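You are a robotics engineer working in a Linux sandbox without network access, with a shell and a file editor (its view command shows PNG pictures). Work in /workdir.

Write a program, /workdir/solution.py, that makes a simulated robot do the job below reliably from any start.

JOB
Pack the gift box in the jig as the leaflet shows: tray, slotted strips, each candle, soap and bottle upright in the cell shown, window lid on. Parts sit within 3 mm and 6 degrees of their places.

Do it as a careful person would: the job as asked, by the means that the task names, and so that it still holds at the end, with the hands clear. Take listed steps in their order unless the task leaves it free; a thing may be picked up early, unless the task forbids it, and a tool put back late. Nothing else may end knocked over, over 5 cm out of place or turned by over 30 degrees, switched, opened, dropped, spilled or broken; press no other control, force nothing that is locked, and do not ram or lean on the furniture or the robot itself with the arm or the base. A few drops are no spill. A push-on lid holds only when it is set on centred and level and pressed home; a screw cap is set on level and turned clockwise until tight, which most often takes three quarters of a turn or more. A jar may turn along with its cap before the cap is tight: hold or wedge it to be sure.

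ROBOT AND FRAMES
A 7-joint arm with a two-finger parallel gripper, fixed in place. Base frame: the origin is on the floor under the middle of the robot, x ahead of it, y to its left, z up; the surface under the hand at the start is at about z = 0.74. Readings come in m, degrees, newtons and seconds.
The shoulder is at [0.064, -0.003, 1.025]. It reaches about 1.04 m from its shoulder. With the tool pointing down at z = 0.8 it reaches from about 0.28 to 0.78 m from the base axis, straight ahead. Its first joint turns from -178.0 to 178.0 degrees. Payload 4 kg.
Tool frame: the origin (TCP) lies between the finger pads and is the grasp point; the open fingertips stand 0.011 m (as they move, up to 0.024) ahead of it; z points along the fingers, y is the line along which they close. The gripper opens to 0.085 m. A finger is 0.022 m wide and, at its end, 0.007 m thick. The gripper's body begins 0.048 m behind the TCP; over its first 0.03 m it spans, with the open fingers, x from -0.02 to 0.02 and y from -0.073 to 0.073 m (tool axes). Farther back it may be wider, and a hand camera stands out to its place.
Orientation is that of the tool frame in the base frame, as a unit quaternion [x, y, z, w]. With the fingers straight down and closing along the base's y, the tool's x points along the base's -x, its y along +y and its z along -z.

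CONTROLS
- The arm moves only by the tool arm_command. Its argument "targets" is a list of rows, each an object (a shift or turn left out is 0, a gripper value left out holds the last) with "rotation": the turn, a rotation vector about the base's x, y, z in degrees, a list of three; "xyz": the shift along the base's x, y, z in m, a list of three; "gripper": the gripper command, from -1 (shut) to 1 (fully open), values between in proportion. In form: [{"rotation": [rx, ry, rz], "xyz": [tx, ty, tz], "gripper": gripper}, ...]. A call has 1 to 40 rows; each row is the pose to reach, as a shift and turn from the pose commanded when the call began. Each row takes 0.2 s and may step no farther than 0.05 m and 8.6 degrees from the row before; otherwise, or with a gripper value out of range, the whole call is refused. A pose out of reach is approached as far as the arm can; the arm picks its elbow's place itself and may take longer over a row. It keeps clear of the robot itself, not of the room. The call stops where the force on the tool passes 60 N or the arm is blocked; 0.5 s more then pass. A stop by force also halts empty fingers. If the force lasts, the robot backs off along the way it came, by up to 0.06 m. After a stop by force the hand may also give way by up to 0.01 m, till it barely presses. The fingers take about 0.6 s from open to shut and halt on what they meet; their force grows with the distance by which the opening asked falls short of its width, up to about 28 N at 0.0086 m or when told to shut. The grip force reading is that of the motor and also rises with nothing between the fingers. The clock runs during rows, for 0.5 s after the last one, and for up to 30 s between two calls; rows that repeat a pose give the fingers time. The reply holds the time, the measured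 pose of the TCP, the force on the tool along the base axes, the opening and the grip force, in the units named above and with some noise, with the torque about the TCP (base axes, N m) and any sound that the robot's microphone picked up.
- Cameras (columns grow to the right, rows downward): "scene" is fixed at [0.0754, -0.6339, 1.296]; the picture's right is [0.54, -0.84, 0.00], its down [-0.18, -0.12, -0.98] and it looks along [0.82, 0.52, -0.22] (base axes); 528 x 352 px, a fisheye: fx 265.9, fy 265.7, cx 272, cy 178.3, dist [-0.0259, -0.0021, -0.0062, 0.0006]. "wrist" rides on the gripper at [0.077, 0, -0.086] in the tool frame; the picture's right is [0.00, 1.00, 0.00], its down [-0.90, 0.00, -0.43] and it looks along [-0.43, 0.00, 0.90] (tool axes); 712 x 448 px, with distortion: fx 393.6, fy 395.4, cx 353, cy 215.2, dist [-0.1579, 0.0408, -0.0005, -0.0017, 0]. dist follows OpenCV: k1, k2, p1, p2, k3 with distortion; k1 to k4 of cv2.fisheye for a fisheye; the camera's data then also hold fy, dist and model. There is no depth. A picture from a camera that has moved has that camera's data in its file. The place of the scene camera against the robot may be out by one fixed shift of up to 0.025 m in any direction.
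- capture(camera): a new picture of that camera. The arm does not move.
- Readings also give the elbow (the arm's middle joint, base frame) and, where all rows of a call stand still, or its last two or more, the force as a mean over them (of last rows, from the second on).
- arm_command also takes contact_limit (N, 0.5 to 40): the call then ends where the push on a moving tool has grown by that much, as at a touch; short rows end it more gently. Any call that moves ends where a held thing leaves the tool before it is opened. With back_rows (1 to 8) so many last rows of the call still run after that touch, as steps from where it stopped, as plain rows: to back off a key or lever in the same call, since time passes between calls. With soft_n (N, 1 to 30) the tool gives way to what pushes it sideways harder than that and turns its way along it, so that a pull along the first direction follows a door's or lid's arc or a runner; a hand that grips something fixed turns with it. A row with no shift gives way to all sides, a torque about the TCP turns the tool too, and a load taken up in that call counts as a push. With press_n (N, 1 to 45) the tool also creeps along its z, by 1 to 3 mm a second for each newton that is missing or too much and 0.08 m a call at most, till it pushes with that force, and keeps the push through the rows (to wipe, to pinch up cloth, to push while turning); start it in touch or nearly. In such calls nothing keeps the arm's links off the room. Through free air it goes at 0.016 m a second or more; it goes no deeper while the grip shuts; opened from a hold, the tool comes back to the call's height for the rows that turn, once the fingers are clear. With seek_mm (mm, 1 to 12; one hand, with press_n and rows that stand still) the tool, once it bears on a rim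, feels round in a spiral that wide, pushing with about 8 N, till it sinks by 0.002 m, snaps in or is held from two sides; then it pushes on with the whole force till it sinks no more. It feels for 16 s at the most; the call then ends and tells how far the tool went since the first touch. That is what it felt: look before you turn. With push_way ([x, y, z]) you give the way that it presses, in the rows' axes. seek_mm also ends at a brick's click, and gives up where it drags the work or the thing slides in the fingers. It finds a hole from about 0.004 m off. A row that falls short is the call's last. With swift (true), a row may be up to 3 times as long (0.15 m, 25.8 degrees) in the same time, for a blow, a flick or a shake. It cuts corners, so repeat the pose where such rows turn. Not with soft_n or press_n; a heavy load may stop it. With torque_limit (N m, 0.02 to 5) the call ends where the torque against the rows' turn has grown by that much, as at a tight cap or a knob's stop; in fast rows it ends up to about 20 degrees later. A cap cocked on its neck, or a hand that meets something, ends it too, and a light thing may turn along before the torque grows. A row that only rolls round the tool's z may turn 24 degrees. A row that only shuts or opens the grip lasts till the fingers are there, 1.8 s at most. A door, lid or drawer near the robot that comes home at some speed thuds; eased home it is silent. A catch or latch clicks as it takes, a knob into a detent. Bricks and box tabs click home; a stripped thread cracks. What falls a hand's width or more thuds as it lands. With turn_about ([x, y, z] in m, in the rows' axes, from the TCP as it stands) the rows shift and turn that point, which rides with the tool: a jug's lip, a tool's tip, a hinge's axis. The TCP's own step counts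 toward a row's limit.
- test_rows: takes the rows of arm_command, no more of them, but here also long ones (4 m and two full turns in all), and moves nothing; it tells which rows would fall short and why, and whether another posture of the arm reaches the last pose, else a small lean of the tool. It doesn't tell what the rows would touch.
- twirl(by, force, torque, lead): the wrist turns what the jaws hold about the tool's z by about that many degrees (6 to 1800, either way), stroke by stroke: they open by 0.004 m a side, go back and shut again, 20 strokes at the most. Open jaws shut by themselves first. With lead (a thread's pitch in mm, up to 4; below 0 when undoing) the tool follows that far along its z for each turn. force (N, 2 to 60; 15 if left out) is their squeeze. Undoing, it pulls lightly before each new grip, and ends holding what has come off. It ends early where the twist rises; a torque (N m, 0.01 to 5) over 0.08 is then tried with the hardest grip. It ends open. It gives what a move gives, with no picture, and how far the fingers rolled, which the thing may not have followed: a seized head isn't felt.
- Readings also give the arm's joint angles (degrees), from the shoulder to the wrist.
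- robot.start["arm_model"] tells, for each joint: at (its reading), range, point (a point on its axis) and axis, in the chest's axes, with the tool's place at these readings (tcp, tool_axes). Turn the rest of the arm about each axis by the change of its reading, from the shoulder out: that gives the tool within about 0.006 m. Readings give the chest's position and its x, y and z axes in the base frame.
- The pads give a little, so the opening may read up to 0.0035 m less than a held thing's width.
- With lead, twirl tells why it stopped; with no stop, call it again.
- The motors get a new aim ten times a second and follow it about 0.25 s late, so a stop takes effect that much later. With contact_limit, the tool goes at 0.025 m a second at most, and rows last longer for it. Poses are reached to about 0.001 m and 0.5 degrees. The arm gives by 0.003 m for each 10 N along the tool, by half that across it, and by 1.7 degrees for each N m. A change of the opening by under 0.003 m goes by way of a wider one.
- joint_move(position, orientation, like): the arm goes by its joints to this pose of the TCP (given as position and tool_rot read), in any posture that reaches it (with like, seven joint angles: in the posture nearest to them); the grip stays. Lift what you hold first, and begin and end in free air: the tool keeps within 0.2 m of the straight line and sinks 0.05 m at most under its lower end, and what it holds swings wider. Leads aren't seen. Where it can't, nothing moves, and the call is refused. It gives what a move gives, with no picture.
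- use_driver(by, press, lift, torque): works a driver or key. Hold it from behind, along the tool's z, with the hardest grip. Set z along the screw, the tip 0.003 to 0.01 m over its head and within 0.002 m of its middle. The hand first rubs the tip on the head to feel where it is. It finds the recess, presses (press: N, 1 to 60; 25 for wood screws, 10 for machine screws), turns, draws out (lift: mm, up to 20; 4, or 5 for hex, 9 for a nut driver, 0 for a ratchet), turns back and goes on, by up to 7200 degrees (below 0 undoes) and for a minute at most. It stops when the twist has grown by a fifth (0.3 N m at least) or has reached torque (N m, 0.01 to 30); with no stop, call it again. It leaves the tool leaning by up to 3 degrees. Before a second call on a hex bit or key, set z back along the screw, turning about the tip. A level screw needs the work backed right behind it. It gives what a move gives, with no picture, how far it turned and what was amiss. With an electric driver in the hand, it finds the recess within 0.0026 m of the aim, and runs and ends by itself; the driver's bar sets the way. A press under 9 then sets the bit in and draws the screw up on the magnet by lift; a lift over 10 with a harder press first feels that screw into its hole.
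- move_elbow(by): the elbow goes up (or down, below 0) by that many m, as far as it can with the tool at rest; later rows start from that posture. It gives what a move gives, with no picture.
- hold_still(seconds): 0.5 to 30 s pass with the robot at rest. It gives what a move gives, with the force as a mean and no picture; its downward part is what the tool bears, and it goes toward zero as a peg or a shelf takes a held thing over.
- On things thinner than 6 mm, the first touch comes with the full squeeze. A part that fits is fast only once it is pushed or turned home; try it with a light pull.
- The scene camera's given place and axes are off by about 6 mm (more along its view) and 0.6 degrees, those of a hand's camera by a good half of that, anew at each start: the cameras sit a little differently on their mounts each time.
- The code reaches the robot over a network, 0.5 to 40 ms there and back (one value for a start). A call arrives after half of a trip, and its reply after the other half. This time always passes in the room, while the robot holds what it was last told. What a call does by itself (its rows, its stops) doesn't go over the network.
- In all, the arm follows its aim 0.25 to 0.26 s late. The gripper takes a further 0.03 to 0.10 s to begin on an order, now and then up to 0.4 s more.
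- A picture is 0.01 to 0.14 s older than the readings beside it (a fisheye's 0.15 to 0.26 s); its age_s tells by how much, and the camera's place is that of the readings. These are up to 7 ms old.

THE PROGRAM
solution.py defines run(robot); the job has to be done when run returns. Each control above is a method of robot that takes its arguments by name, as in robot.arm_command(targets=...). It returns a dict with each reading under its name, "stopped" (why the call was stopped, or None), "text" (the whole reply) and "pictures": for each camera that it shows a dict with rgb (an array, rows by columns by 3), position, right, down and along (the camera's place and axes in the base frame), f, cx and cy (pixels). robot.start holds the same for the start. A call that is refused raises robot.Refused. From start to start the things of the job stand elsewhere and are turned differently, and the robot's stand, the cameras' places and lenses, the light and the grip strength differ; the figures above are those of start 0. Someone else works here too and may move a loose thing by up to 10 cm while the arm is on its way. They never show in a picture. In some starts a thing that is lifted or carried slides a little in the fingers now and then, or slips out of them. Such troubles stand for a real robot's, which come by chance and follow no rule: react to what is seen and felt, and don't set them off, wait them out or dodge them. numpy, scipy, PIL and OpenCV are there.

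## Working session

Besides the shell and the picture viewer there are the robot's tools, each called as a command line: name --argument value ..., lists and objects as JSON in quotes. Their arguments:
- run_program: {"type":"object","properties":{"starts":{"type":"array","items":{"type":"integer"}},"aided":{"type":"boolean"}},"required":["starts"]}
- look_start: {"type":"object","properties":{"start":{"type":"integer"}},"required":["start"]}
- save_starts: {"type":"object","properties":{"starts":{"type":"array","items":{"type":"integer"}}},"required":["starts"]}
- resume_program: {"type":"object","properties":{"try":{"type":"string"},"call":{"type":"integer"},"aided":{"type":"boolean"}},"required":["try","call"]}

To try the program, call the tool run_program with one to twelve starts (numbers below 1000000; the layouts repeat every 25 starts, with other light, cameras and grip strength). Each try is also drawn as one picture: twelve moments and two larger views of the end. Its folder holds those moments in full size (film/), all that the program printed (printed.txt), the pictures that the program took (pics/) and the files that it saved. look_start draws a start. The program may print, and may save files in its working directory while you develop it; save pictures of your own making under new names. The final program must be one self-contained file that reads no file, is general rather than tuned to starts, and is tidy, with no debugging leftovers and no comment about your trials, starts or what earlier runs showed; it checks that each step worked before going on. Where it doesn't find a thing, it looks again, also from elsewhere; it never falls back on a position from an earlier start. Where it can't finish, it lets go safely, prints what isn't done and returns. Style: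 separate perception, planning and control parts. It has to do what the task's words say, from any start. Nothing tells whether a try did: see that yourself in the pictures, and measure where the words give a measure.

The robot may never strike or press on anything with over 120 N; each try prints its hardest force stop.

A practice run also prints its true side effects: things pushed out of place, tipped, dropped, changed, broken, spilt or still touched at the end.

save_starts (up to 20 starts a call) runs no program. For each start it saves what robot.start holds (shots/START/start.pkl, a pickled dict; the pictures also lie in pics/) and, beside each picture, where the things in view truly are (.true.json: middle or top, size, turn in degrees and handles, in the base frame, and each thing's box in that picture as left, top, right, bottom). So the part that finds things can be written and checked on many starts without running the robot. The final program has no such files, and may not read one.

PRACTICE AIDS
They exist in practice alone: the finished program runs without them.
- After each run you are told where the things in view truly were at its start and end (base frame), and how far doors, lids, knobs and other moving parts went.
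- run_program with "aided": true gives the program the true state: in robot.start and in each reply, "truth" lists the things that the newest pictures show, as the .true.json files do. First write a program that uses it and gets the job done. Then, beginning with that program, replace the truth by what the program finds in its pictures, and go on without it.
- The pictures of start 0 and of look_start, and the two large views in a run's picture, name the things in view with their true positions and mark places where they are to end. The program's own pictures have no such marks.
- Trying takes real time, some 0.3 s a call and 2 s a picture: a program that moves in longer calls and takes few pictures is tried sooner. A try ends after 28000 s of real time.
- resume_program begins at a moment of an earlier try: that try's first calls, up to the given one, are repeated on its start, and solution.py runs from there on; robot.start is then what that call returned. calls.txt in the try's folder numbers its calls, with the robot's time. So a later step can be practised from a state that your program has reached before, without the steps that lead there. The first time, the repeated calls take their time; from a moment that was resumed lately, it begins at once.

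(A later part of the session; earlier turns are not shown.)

```bash
cd /workdir && ls && wc -l src/*.py && cat src/00_head.py src/10_picture.py
```

```text
base0.py
build.py
core.py
data.py
dev.py
dv.py
e.py
ed.py
exp
fitjig.py
geo.py
kin.py
ld.py
lg.sh
mock.py
mock2.py
mont.py
pics
res.py
runs
settle_stats.py
shots
solution.py
src
src_v1
start0
t.py
t1.py
tg.py
tr.py
tr.sh
v
x5.npy
  165 src/00_head.py
  382 src/10_picture.py
  156 src/20_things.py
  208 src/25_goods.py
   79 src/27_parts.py
  318 src/30_planning.py
   89 src/40_control.py
  502 src/50_job.py
 1899 total
"""Pack a gift box: tray into the jig, slotted strips, twelve goods as the leaflet shows, lid on.

The file has four parts:
  perception  finds the things in the wrist camera's pictures and reads the leaflet,
  planning    chooses grasps and viewpoints that the arm reaches without touching anything,
  control     moves the arm and the gripper,
  the job     strings these together, checks every step and repeats what did not work.
Lengths are in metres, angles in degrees, and a pose is a 4 x 4 matrix in the base frame.
"""
from collections import namedtuple
from dataclasses import dataclass
from functools import partial
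from itertools import product

import cv2
import numpy as np
from scipy.spatial.transform import Rotation

MM = 0.001
X, Y, Z = np.eye(3)

# Every part has its origin in the middle of its underside and its x along its length;
# the jig has it on top of its board. Pairs are half a length and half a width.
TABLE_HEIGHT = 0.74
MAT_THICKNESS = 6 * MM
PAD_CORNERS, PAD_THICKNESS = np.array([(-135.0, -89.0), (135.0, 281.0)]) * MM, 12 * MM
JIG_HALF, JIG_THICKNESS, JIG_BEVEL = np.array([140.0, 110.0]) * MM, 14 * MM, 1.5 * MM
BLOCK_OUTER, BLOCK_HEIGHT = np.array([130.4, 100.8]) * MM, 11.8 * MM
BLOCK_HALF_LENGTH, BLOCK_SPREAD = 25 * MM, 70 * MM
TRAY_HALF, TRAY_STEP = np.array([113.5, 84.0]) * MM, 20 * MM
RIM_OUTER, RIM_INNER = np.array([110.0, 80.5]) * MM, np.array([104.5, 78.0]) * MM
TRAY_HEIGHT, TRAY_FLOOR = 40 * MM, 4 * MM
STRIP_LENGTH = {"long": 214 * MM, "short": 155 * MM}
STRIP_THICKNESS, STRIP_HEIGHT = 3 * MM, 36 * MM
STRIP_PITCH, STRIP_FOOT = 33 * MM, 4 * MM
CELL = 53 * MM
GOOD_RADIUS = 19 * MM
GOOD_HEIGHT = {"candle": 52 * MM, "soap": 54 * MM, "bottle": 60 * MM}
CAP_RADIUS, CAP_FOOT, BOTTLE_SHOULDER = 11 * MM, 43 * MM, 32 * MM
BOTTLE_LABEL, SOAP_BAND, SOAP_RADIUS = (6.5 * MM, 29 * MM), (16 * MM, 35 * MM), 18.6 * MM
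LID_HALF, LID_HEIGHT, LID_FRAME = np.array([114.5, 85.0]) * MM, 51 * MM, 12.2 * MM
RIBBON_HALF, BOW_HALF, BOW_HEIGHT = 6 * MM, np.array([41.0, 9.0]) * MM, 18 * MM
HEIGHT = {"tray": TRAY_HEIGHT, "long": STRIP_HEIGHT, "short": STRIP_HEIGHT, "lid": LID_HEIGHT, **GOOD_HEIGHT}
LEAFLET_LEAN, LEAFLET_SIZE = 30.0, np.array([0.41, 0.31])
PLAN_HALF, PLAN_CENTRE = np.array([41.0, 32.2]) * MM, np.array([310.0, 45.0]) * MM


class Trouble(Exception):
    """A step did not work."""


@dataclass(eq=False)
class Part:
    """A thing to be packed. Once it is, `seat` is its pose in the tray."""
    kind: str
    pose: np.ndarray
    seat: np.ndarray = None
    lost: bool = False

    @property
    def middle(self):
        return place(self.pose, Z * HEIGHT[self.kind] / 2)

    @property
    def top(self):
        return place(self.pose, Z * HEIGHT[self.kind])


# ======================================================================================
# Geometry
# ======================================================================================

def turn(vector):
    """Rotation matrix of a rotation vector in degrees."""
    return cv2.Rodrigues(np.radians(np.asarray(vector, float)))[0]


def turn_vector(matrix):
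    return Rotation.from_matrix(matrix).as_rotvec(degrees=True)


def frame(position=(0, 0, 0), axes=np.eye(3)):
    pose = np.eye(4)
    pose[:3, :3], pose[:3, 3] = axes, position
    return pose


def flat(position, yaw=0.0):
    return frame(position, turn(Z * yaw))


def place(pose, points):
    """Points given in a pose's own frame, in the outer frame."""
    return np.asarray(points, float) @ pose[:3, :3].T + pose[:3, 3]


def local(pose, points):
    """Points given in the outer frame, in a pose's own frame."""
    return (np.asarray(points, float) - pose[:3, 3]) @ pose[:3, :3]


def inverse(pose):
    return frame(local(pose, (0, 0, 0)), pose[:3, :3].T)


def shifted(pose, shift):
    return frame(pose[:3, 3] + shift, pose[:3, :3])


def swung(pose, point, vector):
    """A pose turned by a rotation vector about a point of the outer frame."""
    return frame(point, turn(vector)) @ shifted(pose, -np.asarray(point))


def norm(vectors):
    return np.linalg.norm(vectors, axis=-1)


def unit(vectors):
    return vectors / np.maximum(norm(vectors), 1e-12)[..., None]


def wrap(angle, period=360):
    return (angle + period / 2) % period - period / 2


def bearing(vector):
    return np.degrees(np.arctan2(vector[1], vector[0]))


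def angle_between(a, b):
    return np.degrees(np.arccos(np.clip(unit(a) @ unit(b), -1, 1)))


def tilt(pose):
    return angle_between(pose[:3, 2], Z)


def level(pose, height=None):
    """A pose turned upright, and brought to a height if one is given."""
    return flat((*pose[:2, 3], pose[2, 3] if height is None else height), bearing(pose[:3, 0]))


def pointing(position, axis, side=X):
    """A pose with its z along `axis` and its x as near to `side` as may be."""
    z = unit(np.asarray(axis, float))
    y = unit(np.cross(z, side if abs(z @ side) < 0.99 else Z))
    return frame(position, np.column_stack([np.cross(y, z), y, z]))


def apart(a, b):
    """Distance and angle between two poses."""
    return norm(a[:3, 3] - b[:3, 3]), norm(turn_vector(a[:3, :3].T @ b[:3, :3]))


def blend(a, b, share):
    swing = turn_vector(b[:3, :3] @ a[:3, :3].T)
    return frame(a[:3, 3] + share * (b[:3, 3] - a[:3, 3]), turn(share * swing) @ a[:3, :3])


def fingertip(opening):
    """How far the fingertips stand ahead of the TCP; they move on an arc."""
    return np.sqrt(0.0575 ** 2 - (opening / 2 - 0.0057) ** 2) - 0.033


# ======================================================================================
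# Perception: pictures
# ======================================================================================

# A colour is a stretch in the plane (log red/green, log blue/green), which shade hardly
# changes, with a tolerance. The bench top serves as the white balance.
BENCH_CHROMA = np.array([-0.11, -0.22])
COLOURS = {
    "bench": [((-0.11, -0.22), (-0.12, -0.23), 0.06)],
    "grey": [((0.02, 0.02), (0.05, -0.03), 0.06)],
    "paper": [((0.09, -0.12), (0.10, -0.14), 0.05)],
    "jig": [((0.28, -0.20), (0.52, -0.45), 0.07)],
    "kraft": [((0.27, -0.38), (0.58, -0.90), 0.12)],
    "brown": [((0.28, -0.26), (0.55, -0.85), 0.15), ((0.28, -0.20), (0.52, -0.45), 0.09)],
    "ribbon": [((0.66, 0.05), (0.90, 0.14), 0.11)],
    "candle": [((-0.24, -0.40), (-0.50, -0.75), 0.12)],
    "soap": [((0.38, 0.00), (0.52, 0.06), 0.13)],
    "amber": [((0.74, 0.35), (0.86, -1.40), 0.17)],
}


class Camera:
    """What is learnt about the wrist camera: how it sits on its mount, and its colour cast."""

    def __init__(self):
        self.mount = np.zeros(6)
        self.cast = None

    def balance(self, chroma):
        centre = BENCH_CHROMA
        for radius in (0.09, 0.06, 0.04):
            near = chroma[norm(chroma - centre) < radius]
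            if len(near) < 200:
                return np.zeros(2)
            centre = np.median(near, axis=0)
        self.cast = centre - BENCH_CHROMA
        return self.cast


def camera_pose(data):
    u, _, v = np.linalg.svd(np.column_stack([data["right"], data["down"], data["along"]]))
    return frame(data["position"], u @ v)


class Picture:
    """A picture of the wrist camera, with the hand's pose and opening at that moment."""

    def __init__(self, data, camera, tool, opening):
        self.camera, self.tool = camera, tool
        self.rgb = np.asarray(data["rgb"], np.float32)
        self.nominal = camera_pose(data)
        self.focal = np.array([data["f"], data.get("fy", data["f"])])
        self.centre = np.array([data["cx"], data["cy"]])
        self.distortion = np.array(data.get("dist", np.zeros(5)), float)
        self.logs = np.log(cv2.GaussianBlur(self.rgb, (0, 0), 0.8) + 2)
        chroma = self.logs[..., [0, 2]] - self.logs[..., [1]]
        cast = camera.balance(chroma[::4, ::4]) if camera.cast is None else camera.cast
        self.chroma = (chroma - cast).astype(np.float32)
        self.free = self._free_of_fingers(opening)
        self._colours = {}

    def pose(self, mount=None):
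        mount = self.camera.mount if mount is None else mount
        return self.nominal @ frame(mount[:3], turn(mount[3:]))

    @property
    def eye(self):
        return self.pose()[:3, 3]

    def project(self, points, mount=None):
        seen = local(self.pose(mount), points)
        ideal = seen[..., :2] / np.maximum(seen[..., 2:], 1e-3)
        x, y = ideal[..., 0], ideal[..., 1]
        r2 = np.minimum(x * x + y * y, 3)
        k1, k2, p1, p2, k3 = self.distortion
        skew = np.stack([2 * p1 * x * y + p2 * (r2 + 2 * x * x), p1 * (r2 + 2 * y * y) + 2 * p2 * x * y], -1)
        bent = ideal * (1 + r2 * (k1 + r2 * (k2 + r2 * k3)))[..., None] + skew * (r2 < 3)[..., None]
        return bent * self.focal + self.centre

    def rays(self, pixels):
        bent = (np.asarray(pixels, float).reshape(-1, 1, 2) - self.centre) / self.focal
        ideal = cv2.undistortPoints(bent, np.eye(3), self.distortion).reshape(-1, 2)
        return unit(np.column_stack([ideal, np.ones(len(ideal))]) @ self.pose()[:3, :3].T)

    def colour(self, name):
        """For each pixel, from 0 to 1, how well it matches a named colour."""
        if name not in self._colours:
            self._colours[name] = colour_match(self.chroma, name)
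        return self._colours[name]

    def read(self, image, pixels):
        """Values of an image of this picture's size between its pixels."""
        grid = np.clip(pixels, -9, 9999).astype(np.float32).reshape(-1, pixels.shape[-2], 2)
        values = cv2.remap(image, grid, None, cv2.INTER_LINEAR, borderValue=0)
        return values.reshape(pixels.shape[:-1] + image.shape[2:])

    def shows(self, pixels):
        return self.read(self.free, pixels) > 0.99

    def sample(self, name, points):
        """Colour match where points appear; NaN where they are out of sight."""
        pixels = self.project(points)
        return np.where(self.shows(pixels), self.read(self.colour(name), pixels), np.nan)

    def _free_of_fingers(self, opening):
        free = np.zeros(self.rgb.shape[:2], np.uint8)
        free[3:-3, 3:-3] = 1
        for side, piece in product((-1, 1), finger_pieces(opening, margin=1.5 * MM)):
            pixels = self.project(place(self.tool, piece * (1, side, 1)))
            cv2.fillConvexPoly(free, cv2.convexHull(np.clip(pixels, -3000, 3000).astype(np.int32)), 0)
        return free.astype(np.float32)


def colour_match(chroma, name):
    match = 0
    for start, end, tolerance in COLOURS[name]:
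        run = np.subtract(end, start).astype(np.float32)
        a, b = chroma[..., 0] - np.float32(start[0]), chroma[..., 1] - np.float32(start[1])
        share = np.clip((a * run[0] + b * run[1]) / (run @ run), 0, 1)
        miss = ((a - share * run[0]) ** 2 + (b - share * run[1]) ** 2) / np.float32(tolerance ** 2)
        match = np.maximum(match, 1 / (1 + miss ** 3))
    return match


def finger_pieces(opening, margin=0.0):
    """Corners of the convex pieces of the finger on the tool's +y side."""
    face, tip = opening / 2, fingertip(opening)

    def section(back, half_width, inner, outer):
        return [(x, y, tip - back) for x in (-half_width - margin, half_width + margin) for y in (inner, outer + margin)]

    end = section(-margin, 0.011, face - margin / 3, face + 0.007)
    root = section(0.037, 0.011, face - margin / 3, face + 0.014)
    joint = section(0.039, 0.019, face + 0.001, face + 0.018)
    knuckle = section(0.047, 0.019, face + 0.001, face + 0.031)
    palm = section(tip + 0.064, 0.019, 0.010, 0.066 + face / 6)
    return [np.array(a + b) for a, b in ((end, root), (joint, knuckle), (knuckle, palm))]


# ======================================================================================
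# Perception: fitting the edges of a known shape to pictures
# ======================================================================================

# Points on edges, in a part's frame, with the edges' direction and the way out of the face
# that they bound. `look` is that face's colour, "bright" (brighter than what lies beyond)
# or "any".
Edges = namedtuple("Edges", "points along outward look")
Fit = namedtuple("Fit", "pose support count")
MOUNT_SLACK = [3 * MM, 3 * MM, 5 * MM, 0.3, 0.3, 0.3]


def line(start, end, outward, look, spacing=6 * MM):
    start, end = np.asarray(start, float), np.asarray(end, float)
    count = max(2, int(norm(end - start) / spacing))
    points = start + np.outer((np.arange(count) + 0.5) / count, end - start)
    return Edges(points, np.tile(unit(end - start), (count, 1)), np.tile(outward, (count, 1)).astype(float), look)


def rectangle(half, height, look, inward=False, spacing=6 * MM):
    edges = []
    for out, run in ((X, Y), (-X, Y), (Y, X), (-Y, X)):
        middle, reach = out * (*half, 0) + Z * height, run * (*half, 0) * 0.96
        edges.append(line(middle - reach, middle + reach, -out if inward else out, look, spacing))
    return edges


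def some(edges, keep):
    return Edges(edges.points[keep], edges.along[keep], edges.outward[keep], edges.look)


def box(half, bottom, top):
    return np.array([(-half[0], -half[1], bottom), (half[0], half[1], top)])


def crosses(corners, eye, points, beyond=False):
    """Whether the sight lines to points pass through a box before them, or also beyond them."""
    run = points - eye
    run = np.where(np.abs(run) < 1e-9, 1e-9, run)
    ends = (corners[:, None] - eye) / run
    enter, leave = ends.min(axis=0).max(axis=1), ends.max(axis=0).min(axis=1)
    return (enter < leave) & (leave > 0) & (beyond | (enter < 1))


def silhouette(boxes, eye, look, spacing=6 * MM):
    """The outline of a body made of boxes, as seen from `eye`."""
    edges = []
    for index, corners in enumerate(boxes):
        for axis, i, j in product(range(3), (0, 1), (0, 1)):
            a, b = (axis + 1) % 3, (axis + 2) % 3
            out_a, out_b = np.eye(3)[a] * (2 * i - 1), np.eye(3)[b] * (2 * j - 1)
            ends = corners.copy()
            ends[:, a], ends[:, b] = corners[i, a], corners[j, b]
            if ((eye - ends[0]) @ out_a > 0) == ((eye - ends[0]) @ out_b > 0):
                continue
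            edge = line(ends[0], ends[1], out_a + out_b, look, spacing)
            for other in boxes[:index] + boxes[index + 1:]:
                edge = some(edge, ~crosses(other, eye, edge.points, beyond=True))
            edges.append(edge)
    return edges


def project_edges(picture, pose, edges):
    """For each look, the edge points in the part's and the base frame, their pixels and outward normals."""
    for look in sorted({edge.look for edge in edges if len(edge.points)}):
        own, along, outward = (np.concatenate([edge[k] for edge in edges if edge.look == look]) for k in range(3))
        points = place(pose, np.array([own, own + along * 1e-4, own + outward * 1e-4]))
        pixels, ahead, beside = picture.project(points)
        normal = unit(ahead - pixels)[:, ::-1] * (1, -1)
        normal *= np.sign(np.sum((beside - pixels) * normal, axis=1))[:, None]
        yield look, own, points[0], pixels, normal


def scan_edges(poses, shifts, outline, pictures, width=2 * MM):
    """Try each pose at each shift; returns each at its best shift, the best first."""
    ranked = []
    for pose in poses:
        score = np.zeros(len(shifts))
        for picture in pictures:
            for look, _, points, _, normal in project_edges(picture, pose, outline(local(pose, picture.eye))):
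                centre = points.mean(axis=0)
                pixels = picture.project(points) + (picture.project(centre + shifts) - picture.project(centre))[:, None]
                step = normal * max(2.0, width * picture.focal[0] / norm(centre - picture.eye))
                image = picture.colour(look) if look in COLOURS else picture.logs
                fall = picture.read(image, pixels - step) - picture.read(image, pixels + step)
                if look not in COLOURS:
                    fall = np.clip((fall.mean(axis=-1) if look == "bright" else norm(fall) / np.sqrt(3)) / 0.35, -1, 1)
                score += np.sum((fall - 0.3) * picture.shows(pixels), axis=1)
        ranked.append((score.max(), shifted(pose, shifts[score.argmax()])))
    return [pose for _, pose in sorted(ranked, key=lambda item: -item[0])]


def lattice(half, step, heights=(0.0,)):
    ticks = np.arange(-round(half / step), round(half / step) + 1) * step
    return np.array(list(product(ticks, ticks, heights)))


def match_edges(picture, pose, edges, reach):
    """Search across projected edges for those in the picture.

    Returns the part's points in sight, the pixels found, their normals and which were found.
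    """
    results = []
    for look, own, points, pixels, normal in project_edges(picture, pose, edges):
        shown = picture.shows(pixels[:, None] + normal[:, None] * [[-2], [2]]).all(axis=1)
        if not shown.any():
            continue
        own, points, pixels, normal = (a[shown] for a in (own, points, pixels, normal))
        tangent = normal[:, ::-1] * (1, -1)
        span = np.maximum(reach * picture.focal[0] / norm(points - picture.eye), 1.5)
        steps = np.arange(-np.ceil(span.max()) - 3, np.ceil(span.max()) + 3.1, 0.5)
        across = pixels[:, None] + normal[:, None] * steps[:, None]

        def profile(image):
            return sum(picture.read(image, across + k * tangent[:, None]) for k in (-1.5, -0.5, 0.5, 1.5)) / 4

        colours = profile(picture.rgb)
        fall = colours[:, 3:-5] + colours[:, 2:-6] - colours[:, 5:-3] - colours[:, 6:-2]
        slope = np.maximum(fall.mean(axis=2), 0) if look == "bright" else norm(fall) / np.sqrt(3)
        offsets = steps[4:-4]
        score = np.sqrt(slope) * (slope > 3) * picture.shows(across[:, 4:-4])
        if look in COLOURS:
            match = profile(picture.colour(look))
            score = score * np.maximum(match[:, :-8] - match[:, 8:] - 0.2, 0)
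        score = score * np.maximum(1 - 0.5 * (offsets / span[:, None]) ** 2, 0) * (np.abs(offsets) <= span[:, None])
        before, at, after = slope[:, :-2], slope[:, 1:-1], slope[:, 2:]
        score = score[:, 1:-1] * ((at >= before) & (at > after))
        best = np.arange(len(own)), score.argmax(axis=1)
        fraction = 0.5 * (before - after)[best] / np.minimum((before - 2 * at + after)[best], -1e-6)
        offset = offsets[1:-1][best[1]] + 0.5 * np.clip(fraction, -1, 1)
        results.append((own, pixels + normal * offset[:, None], normal, score[best] > 0))
    return [np.concatenate(column) for column in zip(*results)]


def nudged(pose, change):
    return pose @ frame(change[:3], turn(change[3:6]))


def fit_edges(guess, outline, pictures, reach, slack, calibrate=False):
    """Move a part from a guessed pose until its edges lie on those in the pictures.

    `outline(eye)` gives the edges that an eye in the part's frame sees, `reach` is how far off
    they may be, and `slack` how far the part may shift along and turn about its own axes.
    With `calibrate`, the camera's seat on its mount is fitted along with the part.
    """
    camera = pictures[0].camera
    slack = np.concatenate([slack, MOUNT_SLACK if calibrate else []])
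    state = np.concatenate([np.zeros(6), camera.mount if calibrate else []]) / slack
    reaches = [reach * 0.6 ** k for k in range(12) if reach * 0.6 ** k > 1.2 * MM] + [1.2 * MM, 1.0 * MM]
    support, count = 0.0, 0
    for reach in reaches:
        pose = nudged(guess, state * slack)
        matches = [(p, match_edges(p, pose, outline(local(pose, p.eye)), reach)) for p in pictures]
        matches = [(p, found) for p, found in matches if found]
        if not matches:
            return Fit(pose, 0.0, 0)

        def misses(values):
            values = values * slack
            moved, mount = nudged(guess, values), values[6:] if calibrate else None
            return np.concatenate([np.sum((p.project(place(moved, own), mount) - pixels) * normal, axis=1)[found]
                                   for p, (own, pixels, normal, found) in matches])

        pixel = np.mean([norm(pose[:3, 3] - p.eye) / p.focal[0] for p, _ in matches])
        scale = max(0.4, 0.25 * reach / pixel)
        miss = misses(state)
        jacobian = np.column_stack([(misses(state + 1e-3 * step) - miss) / 1e-3 for step in np.eye(len(state))])
        change = np.zeros(len(state))
        for _ in range(6):
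            weight = 1 / (1 + ((miss + jacobian @ change) / scale) ** 2) / (2.5 * scale) ** 2
            stiffness = jacobian.T @ (jacobian * weight[:, None]) + np.eye(len(state))
            change = -np.linalg.solve(stiffness, jacobian.T @ (weight * miss) + state)
        state = state + change
        if calibrate:
            camera.mount = (state * slack)[6:]
        count = int(np.sum(np.abs(misses(state)) < max(1.0, 0.55 * MM / pixel)))
        support = count / sum(len(found[0]) for _, found in matches)
    return Fit(nudged(guess, state * slack), support, count)


def slack(x, y, z, roll, pitch, yaw):
    """How far a part may be off, given in millimetres and degrees."""
    return np.array([x * MM, y * MM, z * MM, roll, pitch, yaw])


# ======================================================================================
# Perception: searching the bench for a shape
# ======================================================================================

def ground_grid(centre, half, height, step):
    x, y = np.meshgrid(np.arange(-half, half, step), np.arange(-half, half, step))
    return np.stack([x + centre[0], y + centre[1], np.full_like(x, height)], axis=-1)


def evidence(pictures, colour, points, strict=True):
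    """From -1 to 1, whether points show a colour (in all pictures if `strict`); 0 if unseen."""
    stack = np.array([picture.sample(colour, points) for picture in pictures])
    seen = np.isfinite(stack)
    value = np.where(seen, stack, 1).min(axis=0) if strict else np.nansum(stack, axis=0) / np.maximum(seen.sum(axis=0), 1)
    return np.where(seen.any(axis=0), 2 * value - 1, 0).astype(np.float32)


def search(layers, grid, radius, yaws, keep=1):
    """The best level poses of a pattern, each with its score of at most 1.

    A layer is a map of evidence on `grid` with a function that tells where, in the part's
    frame, the evidence should be there (1) and where it should not (-1).
    """
    step = grid[0, 1, 0] - grid[0, 0, 0]
    ticks = np.arange(-int(radius / step), int(radius / step) + 1) * step
    window = np.stack(np.meshgrid(ticks, ticks, [0.0]), axis=-1)[:, :, 0]
    scores = []
    for yaw in yaws:
        own, total, parts = local(flat((0, 0, 0), yaw), window), 0, 0
        for values, pattern in layers:
            wanted = pattern(own[..., 0], own[..., 1])
            signs = [sign for sign in (1, -1) if np.any(wanted == sign)]
            kernel = sum(sign * (wanted == sign) / np.sum(wanted == sign) for sign in signs)
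            total = total + cv2.filter2D(values, -1, kernel.astype(np.float32), borderType=cv2.BORDER_CONSTANT)
            parts += len(signs)
        scores.append(total / parts)
    best, which = np.max(scores, axis=0), np.argmax(scores, axis=0)
    found = []
    for _ in range(keep):
        at = np.unravel_index(best.argmax(), best.shape)
        found.append((float(best[at]), flat(grid[at], yaws[which[at]])))
        best[norm(grid - grid[at]) < radius] = -1
    return found


def outside(x, y, half):
    """How far points lie outside a rectangle (inside: below 0)."""
    return np.maximum(np.abs(x) - half[0], np.abs(y) - half[1])


def slab(half, depth, rim):
    """Pattern of a rectangle: filled to `depth` from its edge, with a clear `rim` around it."""
    def pattern(x, y):
        distance = outside(x, y, half)
        return ((distance < 0) & (distance > -depth)).astype(int) - ((distance > 0) & (distance < rim))
    return pattern
```

```bash
cd /workdir && cat src/25_goods.py && cat t.py
```

```text
# ======================================================================================
# Perception: the goods and the leaflet
# ======================================================================================

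GOOD_COLOUR = {"candle": "candle", "soap": "soap", "bottle": "amber"}
ROUNDING = {"candle": 1.5 * MM, "soap": 3 * MM, "bottle": 1 * MM}
PRINTED_CHROMA = {"candle": (-0.08, -0.46), "soap": (0.46, -0.14), "bottle": (0.22, -0.17)}


def ring(eye, radius, height, half, look, way=0):
    """The "near" or "far" half of a circle round the axis; `way` points out of its face along the axis."""
    angles = np.radians(bearing(eye) + np.arange(5, 360, 10))
    radial = np.column_stack([np.cos(angles), np.sin(angles), np.zeros(len(angles))])
    near = radial @ eye > radius
    edge = Edges(radial * radius + height * Z, np.cross(Z, radial), np.tile(way * Z, (len(angles), 1)) if way else radial, look)
    return some(edge, near if half == "near" else ~near)


def flanks(eye, radius, low, high, look):
    """The two lines where a cylinder's side turns away from the eye."""
    distance = norm(eye[:2])
    if distance < 2 * radius:
        return []
    sides = [turn(Z * (bearing(eye) + sign * np.degrees(np.arccos(radius / distance)))) @ X for sign in (-1, 1)]
    return [line(side * radius + low * Z, side * radius + high * Z, side, look, 3 * MM) for side in sides]


def end_face(eye, radius, height, way, look, rounding):
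    """Edges of the rounded end of a cylinder that faces along `way` of its axis."""
    def rim(half, look, crease=False):
        core = ring(eye, radius - rounding, height - way * rounding, half, look)
        slant = unit(core.outward + way * Z)
        normal = slant if crease else unit(np.cross(core.along, core.points - eye))
        normal = normal * np.sign(np.sum(normal * slant, axis=1))[:, None]
        return core._replace(points=core.points + rounding * normal, outward=normal)

    if (eye[2] - height) * way > 0:
        creased = rounding < 2 * MM or norm(eye[:2]) < 0.35 * norm(eye)
        return [rim("far", look)] + ([rim("near", "any", crease=True)] if creased else [])
    return [rim("near", look)]


def good_outline(kind):
    height, colour, rounding = GOOD_HEIGHT[kind], GOOD_COLOUR[kind], ROUNDING[kind]

    def body(eye, radius, stretches):
        ends = end_face(eye, radius, height, 1, colour, rounding) + end_face(eye, radius, 0, -1, colour, rounding)
        return ends + [edge for low, high in stretches for edge in flanks(eye, radius, low, high, colour)]

    def candle(eye):
        return body(eye, GOOD_RADIUS, [(0, height)])

    def soap(eye):
        edges = body(eye, SOAP_RADIUS, [(rounding, SOAP_BAND[0]), (SOAP_BAND[1], height - rounding)])
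        if norm(eye[:2]) > 0.25 * norm(eye):
            edges += [ring(eye, GOOD_RADIUS, z, "near", colour, way) for z, way in zip(SOAP_BAND, (1, -1))]
        return edges

    def bottle(eye):
        cap = end_face(eye, CAP_RADIUS, height, 1, "any", rounding) + flanks(eye, CAP_RADIUS, CAP_FOOT, height, "any")
        glass = end_face(eye, GOOD_RADIUS, 0, -1, "any", rounding) + flanks(eye, GOOD_RADIUS, 0, BOTTLE_SHOULDER, "any")
        if norm(eye[:2]) > 0.25 * norm(eye):
            glass += [ring(eye, GOOD_RADIUS, z, "near", "bright", way) for z, way in zip(BOTTLE_LABEL, (-1, 1))]
        if eye[2] > 0.6 * norm(eye):
            far = ring(eye, GOOD_RADIUS, BOTTLE_SHOULDER, "far", colour)
            glass.append(some(far, ~crosses(box((CAP_RADIUS, CAP_RADIUS), CAP_FOOT, height), eye, far.points)))
            glass.append(ring(eye, CAP_RADIUS, CAP_FOOT, "near", colour, 1))
        return cap + glass

    return {"candle": candle, "soap": soap, "bottle": bottle}[kind]


def colour_cover(good, pictures):
    """The share of a good's coloured surface that shows this colour."""
    height = GOOD_HEIGHT[good.kind]
    radial = np.array([turn(Z * angle) @ X for angle in range(0, 360, 15)])
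    if good.kind == "bottle":
        patches = [(radial * 0.015 + (BOTTLE_SHOULDER + 4 * MM) * Z, unit(radial + Z))]
    else:
        patches = [(radial * GOOD_RADIUS + share * height * Z, radial) for share in (0.15, 0.25, 0.75, 0.85)]
        patches += [(radial * 0.012 + end * height * Z, np.tile((2 * end - 1) * Z, (len(radial), 1))) for end in (0, 1)]
    points, normals = (np.concatenate(column) for column in zip(*patches))
    values = []
    for picture in pictures:
        facing = np.sum(unit(local(good.pose, picture.eye) - points) * normals, axis=1) > 0.5
        values.extend(picture.sample(GOOD_COLOUR[good.kind], place(good.pose, points))[facing])
    return float(np.nanmean(values)) if np.isfinite(values).any() else 0.0


def refine_good(kind, guess, pictures, room=slack(5, 5, 4, 6, 6, 0.01)):
    """Fit a good's edges; the support of the result also weighs in its colour."""
    fit = fit_edges(guess, good_outline(kind), pictures, 3 * MM, room)
    return fit._replace(support=fit.support * min(1.0, colour_cover(Part(kind, fit.pose), pictures) / 0.6))


def resting_poses(kind, spot, ground):
    """Ways in which a good may rest about a spot: upright, leaning, and lying."""
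    mark = 0.65 * GOOD_HEIGHT[kind]
    yield frame((*spot[:2], ground))
    for lean, count in ((9, 6), (17, 10)):
        for yaw in np.arange(count) * 360 / count:
            axis = turn(Z * yaw) @ turn(Y * lean) @ Z
            yield pointing((*spot[:2], ground + mark + 2 * MM) - mark * axis, axis)
    for yaw in range(0, 360 if kind == "bottle" else 180, 15):
        axis = turn(Z * yaw) @ X
        yield pointing((*spot[:2], ground + GOOD_RADIUS) - (mark if kind == "bottle" else GOOD_HEIGHT[kind] / 2) * axis, axis)


def fit_good(kind, spot, pictures, ground=TABLE_HEIGHT):
    """The best pose of a good that was glimpsed at a spot, or None."""
    pictures = [p for p in pictures if p.shows(p.project(spot[None])).all()]
    pictures = sorted(pictures, key=lambda p: norm(p.eye - spot))[:3]
    if not pictures:
        return None
    shifts = lattice(21 * MM, 3 * MM, (0, MAT_THICKNESS))
    guesses = scan_edges(resting_poses(kind, spot, ground), shifts, good_outline(kind), pictures)
    return best_fit([refine_good(kind, guess, pictures) for guess in guesses[:3]], count=25)


def find_goods(pictures, near, within, kinds=tuple(GOOD_HEIGHT), ground=TABLE_HEIGHT):
    """All goods that rest at about the height `ground` within a distance of a point."""
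    step = 3 * MM
    grid = ground_grid(near, within + 0.03, ground + 0.038, step)
    disc = cv2.getStructuringElement(cv2.MORPH_ELLIPSE, (13, 13)).astype(np.float32)
    fits = []
    for kind in kinds:
        stack = np.array([picture.sample(GOOD_COLOUR[kind], grid) for picture in pictures])
        shown = (np.nansum(stack, axis=0) / np.maximum(np.isfinite(stack).sum(axis=0), 1)).astype(np.float32)
        score = cv2.GaussianBlur(cv2.filter2D(shown, -1, disc / disc.sum()), (0, 0), 1.0)
        score[norm(grid[..., :2] - near[:2]) > within] = 0
        for _ in range(8):
            at = np.unravel_index(score.argmax(), score.shape)
            if score[at] < (0.08 if kind == "bottle" else 0.25):
                break
            spot = grid[at]
            score[norm(grid - spot) < 0.036] = 0
            fit = fit_good(kind, spot, pictures, ground)
            if fit is not None:
                fits.append((fit.support, Part(kind, fit.pose)))
    goods = []
    for _, good in sorted(fits, key=lambda item: -item[0]):
        if all(norm(good.middle - other.middle) > 0.03 for other in goods):
            goods.append(with_top_up(good, pictures))
    return goods


def with_top_up(good, pictures):
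    """A lying candle's top is the end with the wick, and a soap's is the end farther from its band."""
    if good.kind == "bottle" or tilt(good.pose) < 50:
        return good
    both = [good, Part(good.kind, good.pose @ frame(Z * GOOD_HEIGHT[good.kind], turn(X * 180)))]
    if good.kind == "candle":
        return max(both, key=lambda candidate: wick_contrast(candidate, pictures))
    return Part(good.kind, max((refine_good(good.kind, part.pose, pictures) for part in both), key=lambda fit: fit.count).pose)


def wick_contrast(good, pictures):
    """How much the line that would be a candle's wick stands out from what lies beside it."""
    contrast = 0.0
    for picture in pictures:
        axis = good.pose[:3, 2]
        side = unit(np.cross(axis, picture.eye - good.top))
        points = good.top + np.arange(3, 7.1, 0.5)[:, None, None] * MM * axis + np.arange(-4, 4.1, 0.5)[:, None] * MM * side
        pixels = picture.project(points)
        if picture.shows(pixels).all():
            values = np.log(picture.read(picture.rgb, pixels) + 5)
            ridge = values[:, 4:-4] - (values[:, :-8] + values[:, 8:]) / 2
            contrast += norm(ridge).max(axis=1).mean()
    return contrast


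def find_plan(pictures, jig):
    """The pose of the leaflet's view from above, with x to the right and y up, or None."""
    sheet = jig @ frame((0, 0.215, -JIG_THICKNESS), turn(X * (90 - LEAFLET_LEAN)))
    grid = ground_grid((0.09, 0.07), 0.16, 0.0, 2 * MM)
    layers = [(-evidence(pictures, "paper", place(sheet, grid), strict=False), slab(PLAN_HALF, 0.012, 0.008)),
              (evidence(pictures, "brown", place(sheet, grid), strict=False), slab(PLAN_HALF, 0.008, 0.008))]
    fits = []
    for _, pose in search(layers, grid, 0.065, np.arange(-9, 10, 3), keep=2):
        sight = unit(place(sheet, pose[:3, 3]) - pictures[0].eye)
        centre = pictures[0].eye + sight * (place(sheet, PLAN_CENTRE[1] * Y)[2] - pictures[0].eye[2]) / sight[2]
        fits.append(fit_edges(frame(centre, sheet[:3, :3]), lambda eye: rectangle(PLAN_HALF, 0, "brown", spacing=3 * MM),
                              pictures, 8 * MM, slack(10, 10, 10, 4, 6, 4)))
    best = best_fit(fits, support=0.6)
    return None if best is None else best.pose


def cell_centre(row, column):
    """Rows count from the far side, columns from the left."""
    return np.array([(column - 1.5) * CELL, (1 - row) * CELL, 0.0])


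def read_plan(pictures, plan):
    """The kind of good for each (row, column) as the leaflet shows it, or None if unclear."""
    scale = PLAN_HALF[0] / JIG_HALF[0]
    patch = ground_grid((0, 0), 0.009, 0.0, 2 * MM).reshape(-1, 3)
    layout = {}
    for cell in product(range(3), range(4)):
        points = place(plan, (cell_centre(*cell) + patch) * scale)
        seen = [(p, p.project(points)) for p in pictures if p.shows(p.project(points)).all()]
        if not seen:
            return None
        chroma = np.median(np.concatenate([p.read(p.chroma, pixels) for p, pixels in seen]), axis=0)
        layout[cell] = min(PRINTED_CHROMA, key=lambda kind: norm(chroma - PRINTED_CHROMA[kind]))
    kinds = list(layout.values())
    return layout if all(kinds.count(kind) == 4 for kind in GOOD_HEIGHT) else None


from dv import *
from mock import world
E={k:[] for k in GOOD_HEIGHT}; nm={'green candle':'candle','pink soap':'soap','oil bottle':'bottle'}; low=[]
for k in range(0,25,2):
    P,jig=scene(k); P=[p for p in P if p.tag in('goods','mid','right','side')]
    TT=[t for t in truth(survey(k)) if t['name'] in nm]
    G=find_goods(P,place(jig,(.18,-.02,0)),.45); print(k,len(G),len(world(k)['goods']),end=' | ')
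    for g in G:
        t=min(TT,key=lambda t:norm(g.middle-t['centre'])); e=(g.middle-t['centre'])*1000
        if norm(e)<10: E[g.kind].append([*e,tilt(g.pose)-t['tilt'],t['tilt']])
        if t['tilt']>50: print(t,g.pose[:3,2])
print()
for k,v in E.items():
    v=np.array(v); up=v[:,4]==0; print(k,'upright',up.sum(),v[up,:4].mean(0).round(2),v[up,:4].std(0).round(2),'max tilt',v[up,3].max().round(1),'| other',v[~up,:3].mean(0).round(2),v[~up,:3].std(0).round(2),v[~up,3].round())
S=load(20,31); st=state(20,'end',31); jig=st['jig']
def pic(s):
    cam=Camera(); cam.mount=s['mount']; cam.cast=st['cast']; return Picture(s,cam,frame(s['tp'],s['tR']),s['w'])
G=find_goods([pic(s) for s in S[7:11]],place(jig,(.18,-.02,0)),.45); print(len(G),[round(float(tilt(g.pose)),1) for g in G])
for i,s in enumerate(S):
    for k,g,r in s.get('fits',[]):
        if 'spot' in s['tag'] and k in GOOD_HEIGHT:
            g=min(G,key=lambda x:norm(x.pose[:3,3]-g[:3,3])); f=refit(g,[pic(s)]); print(i,k,round(tilt(g.pose)),None if f is None else (((Part(k,f).top-g.top)*1000).round(1),round(tilt(f),1)))
```

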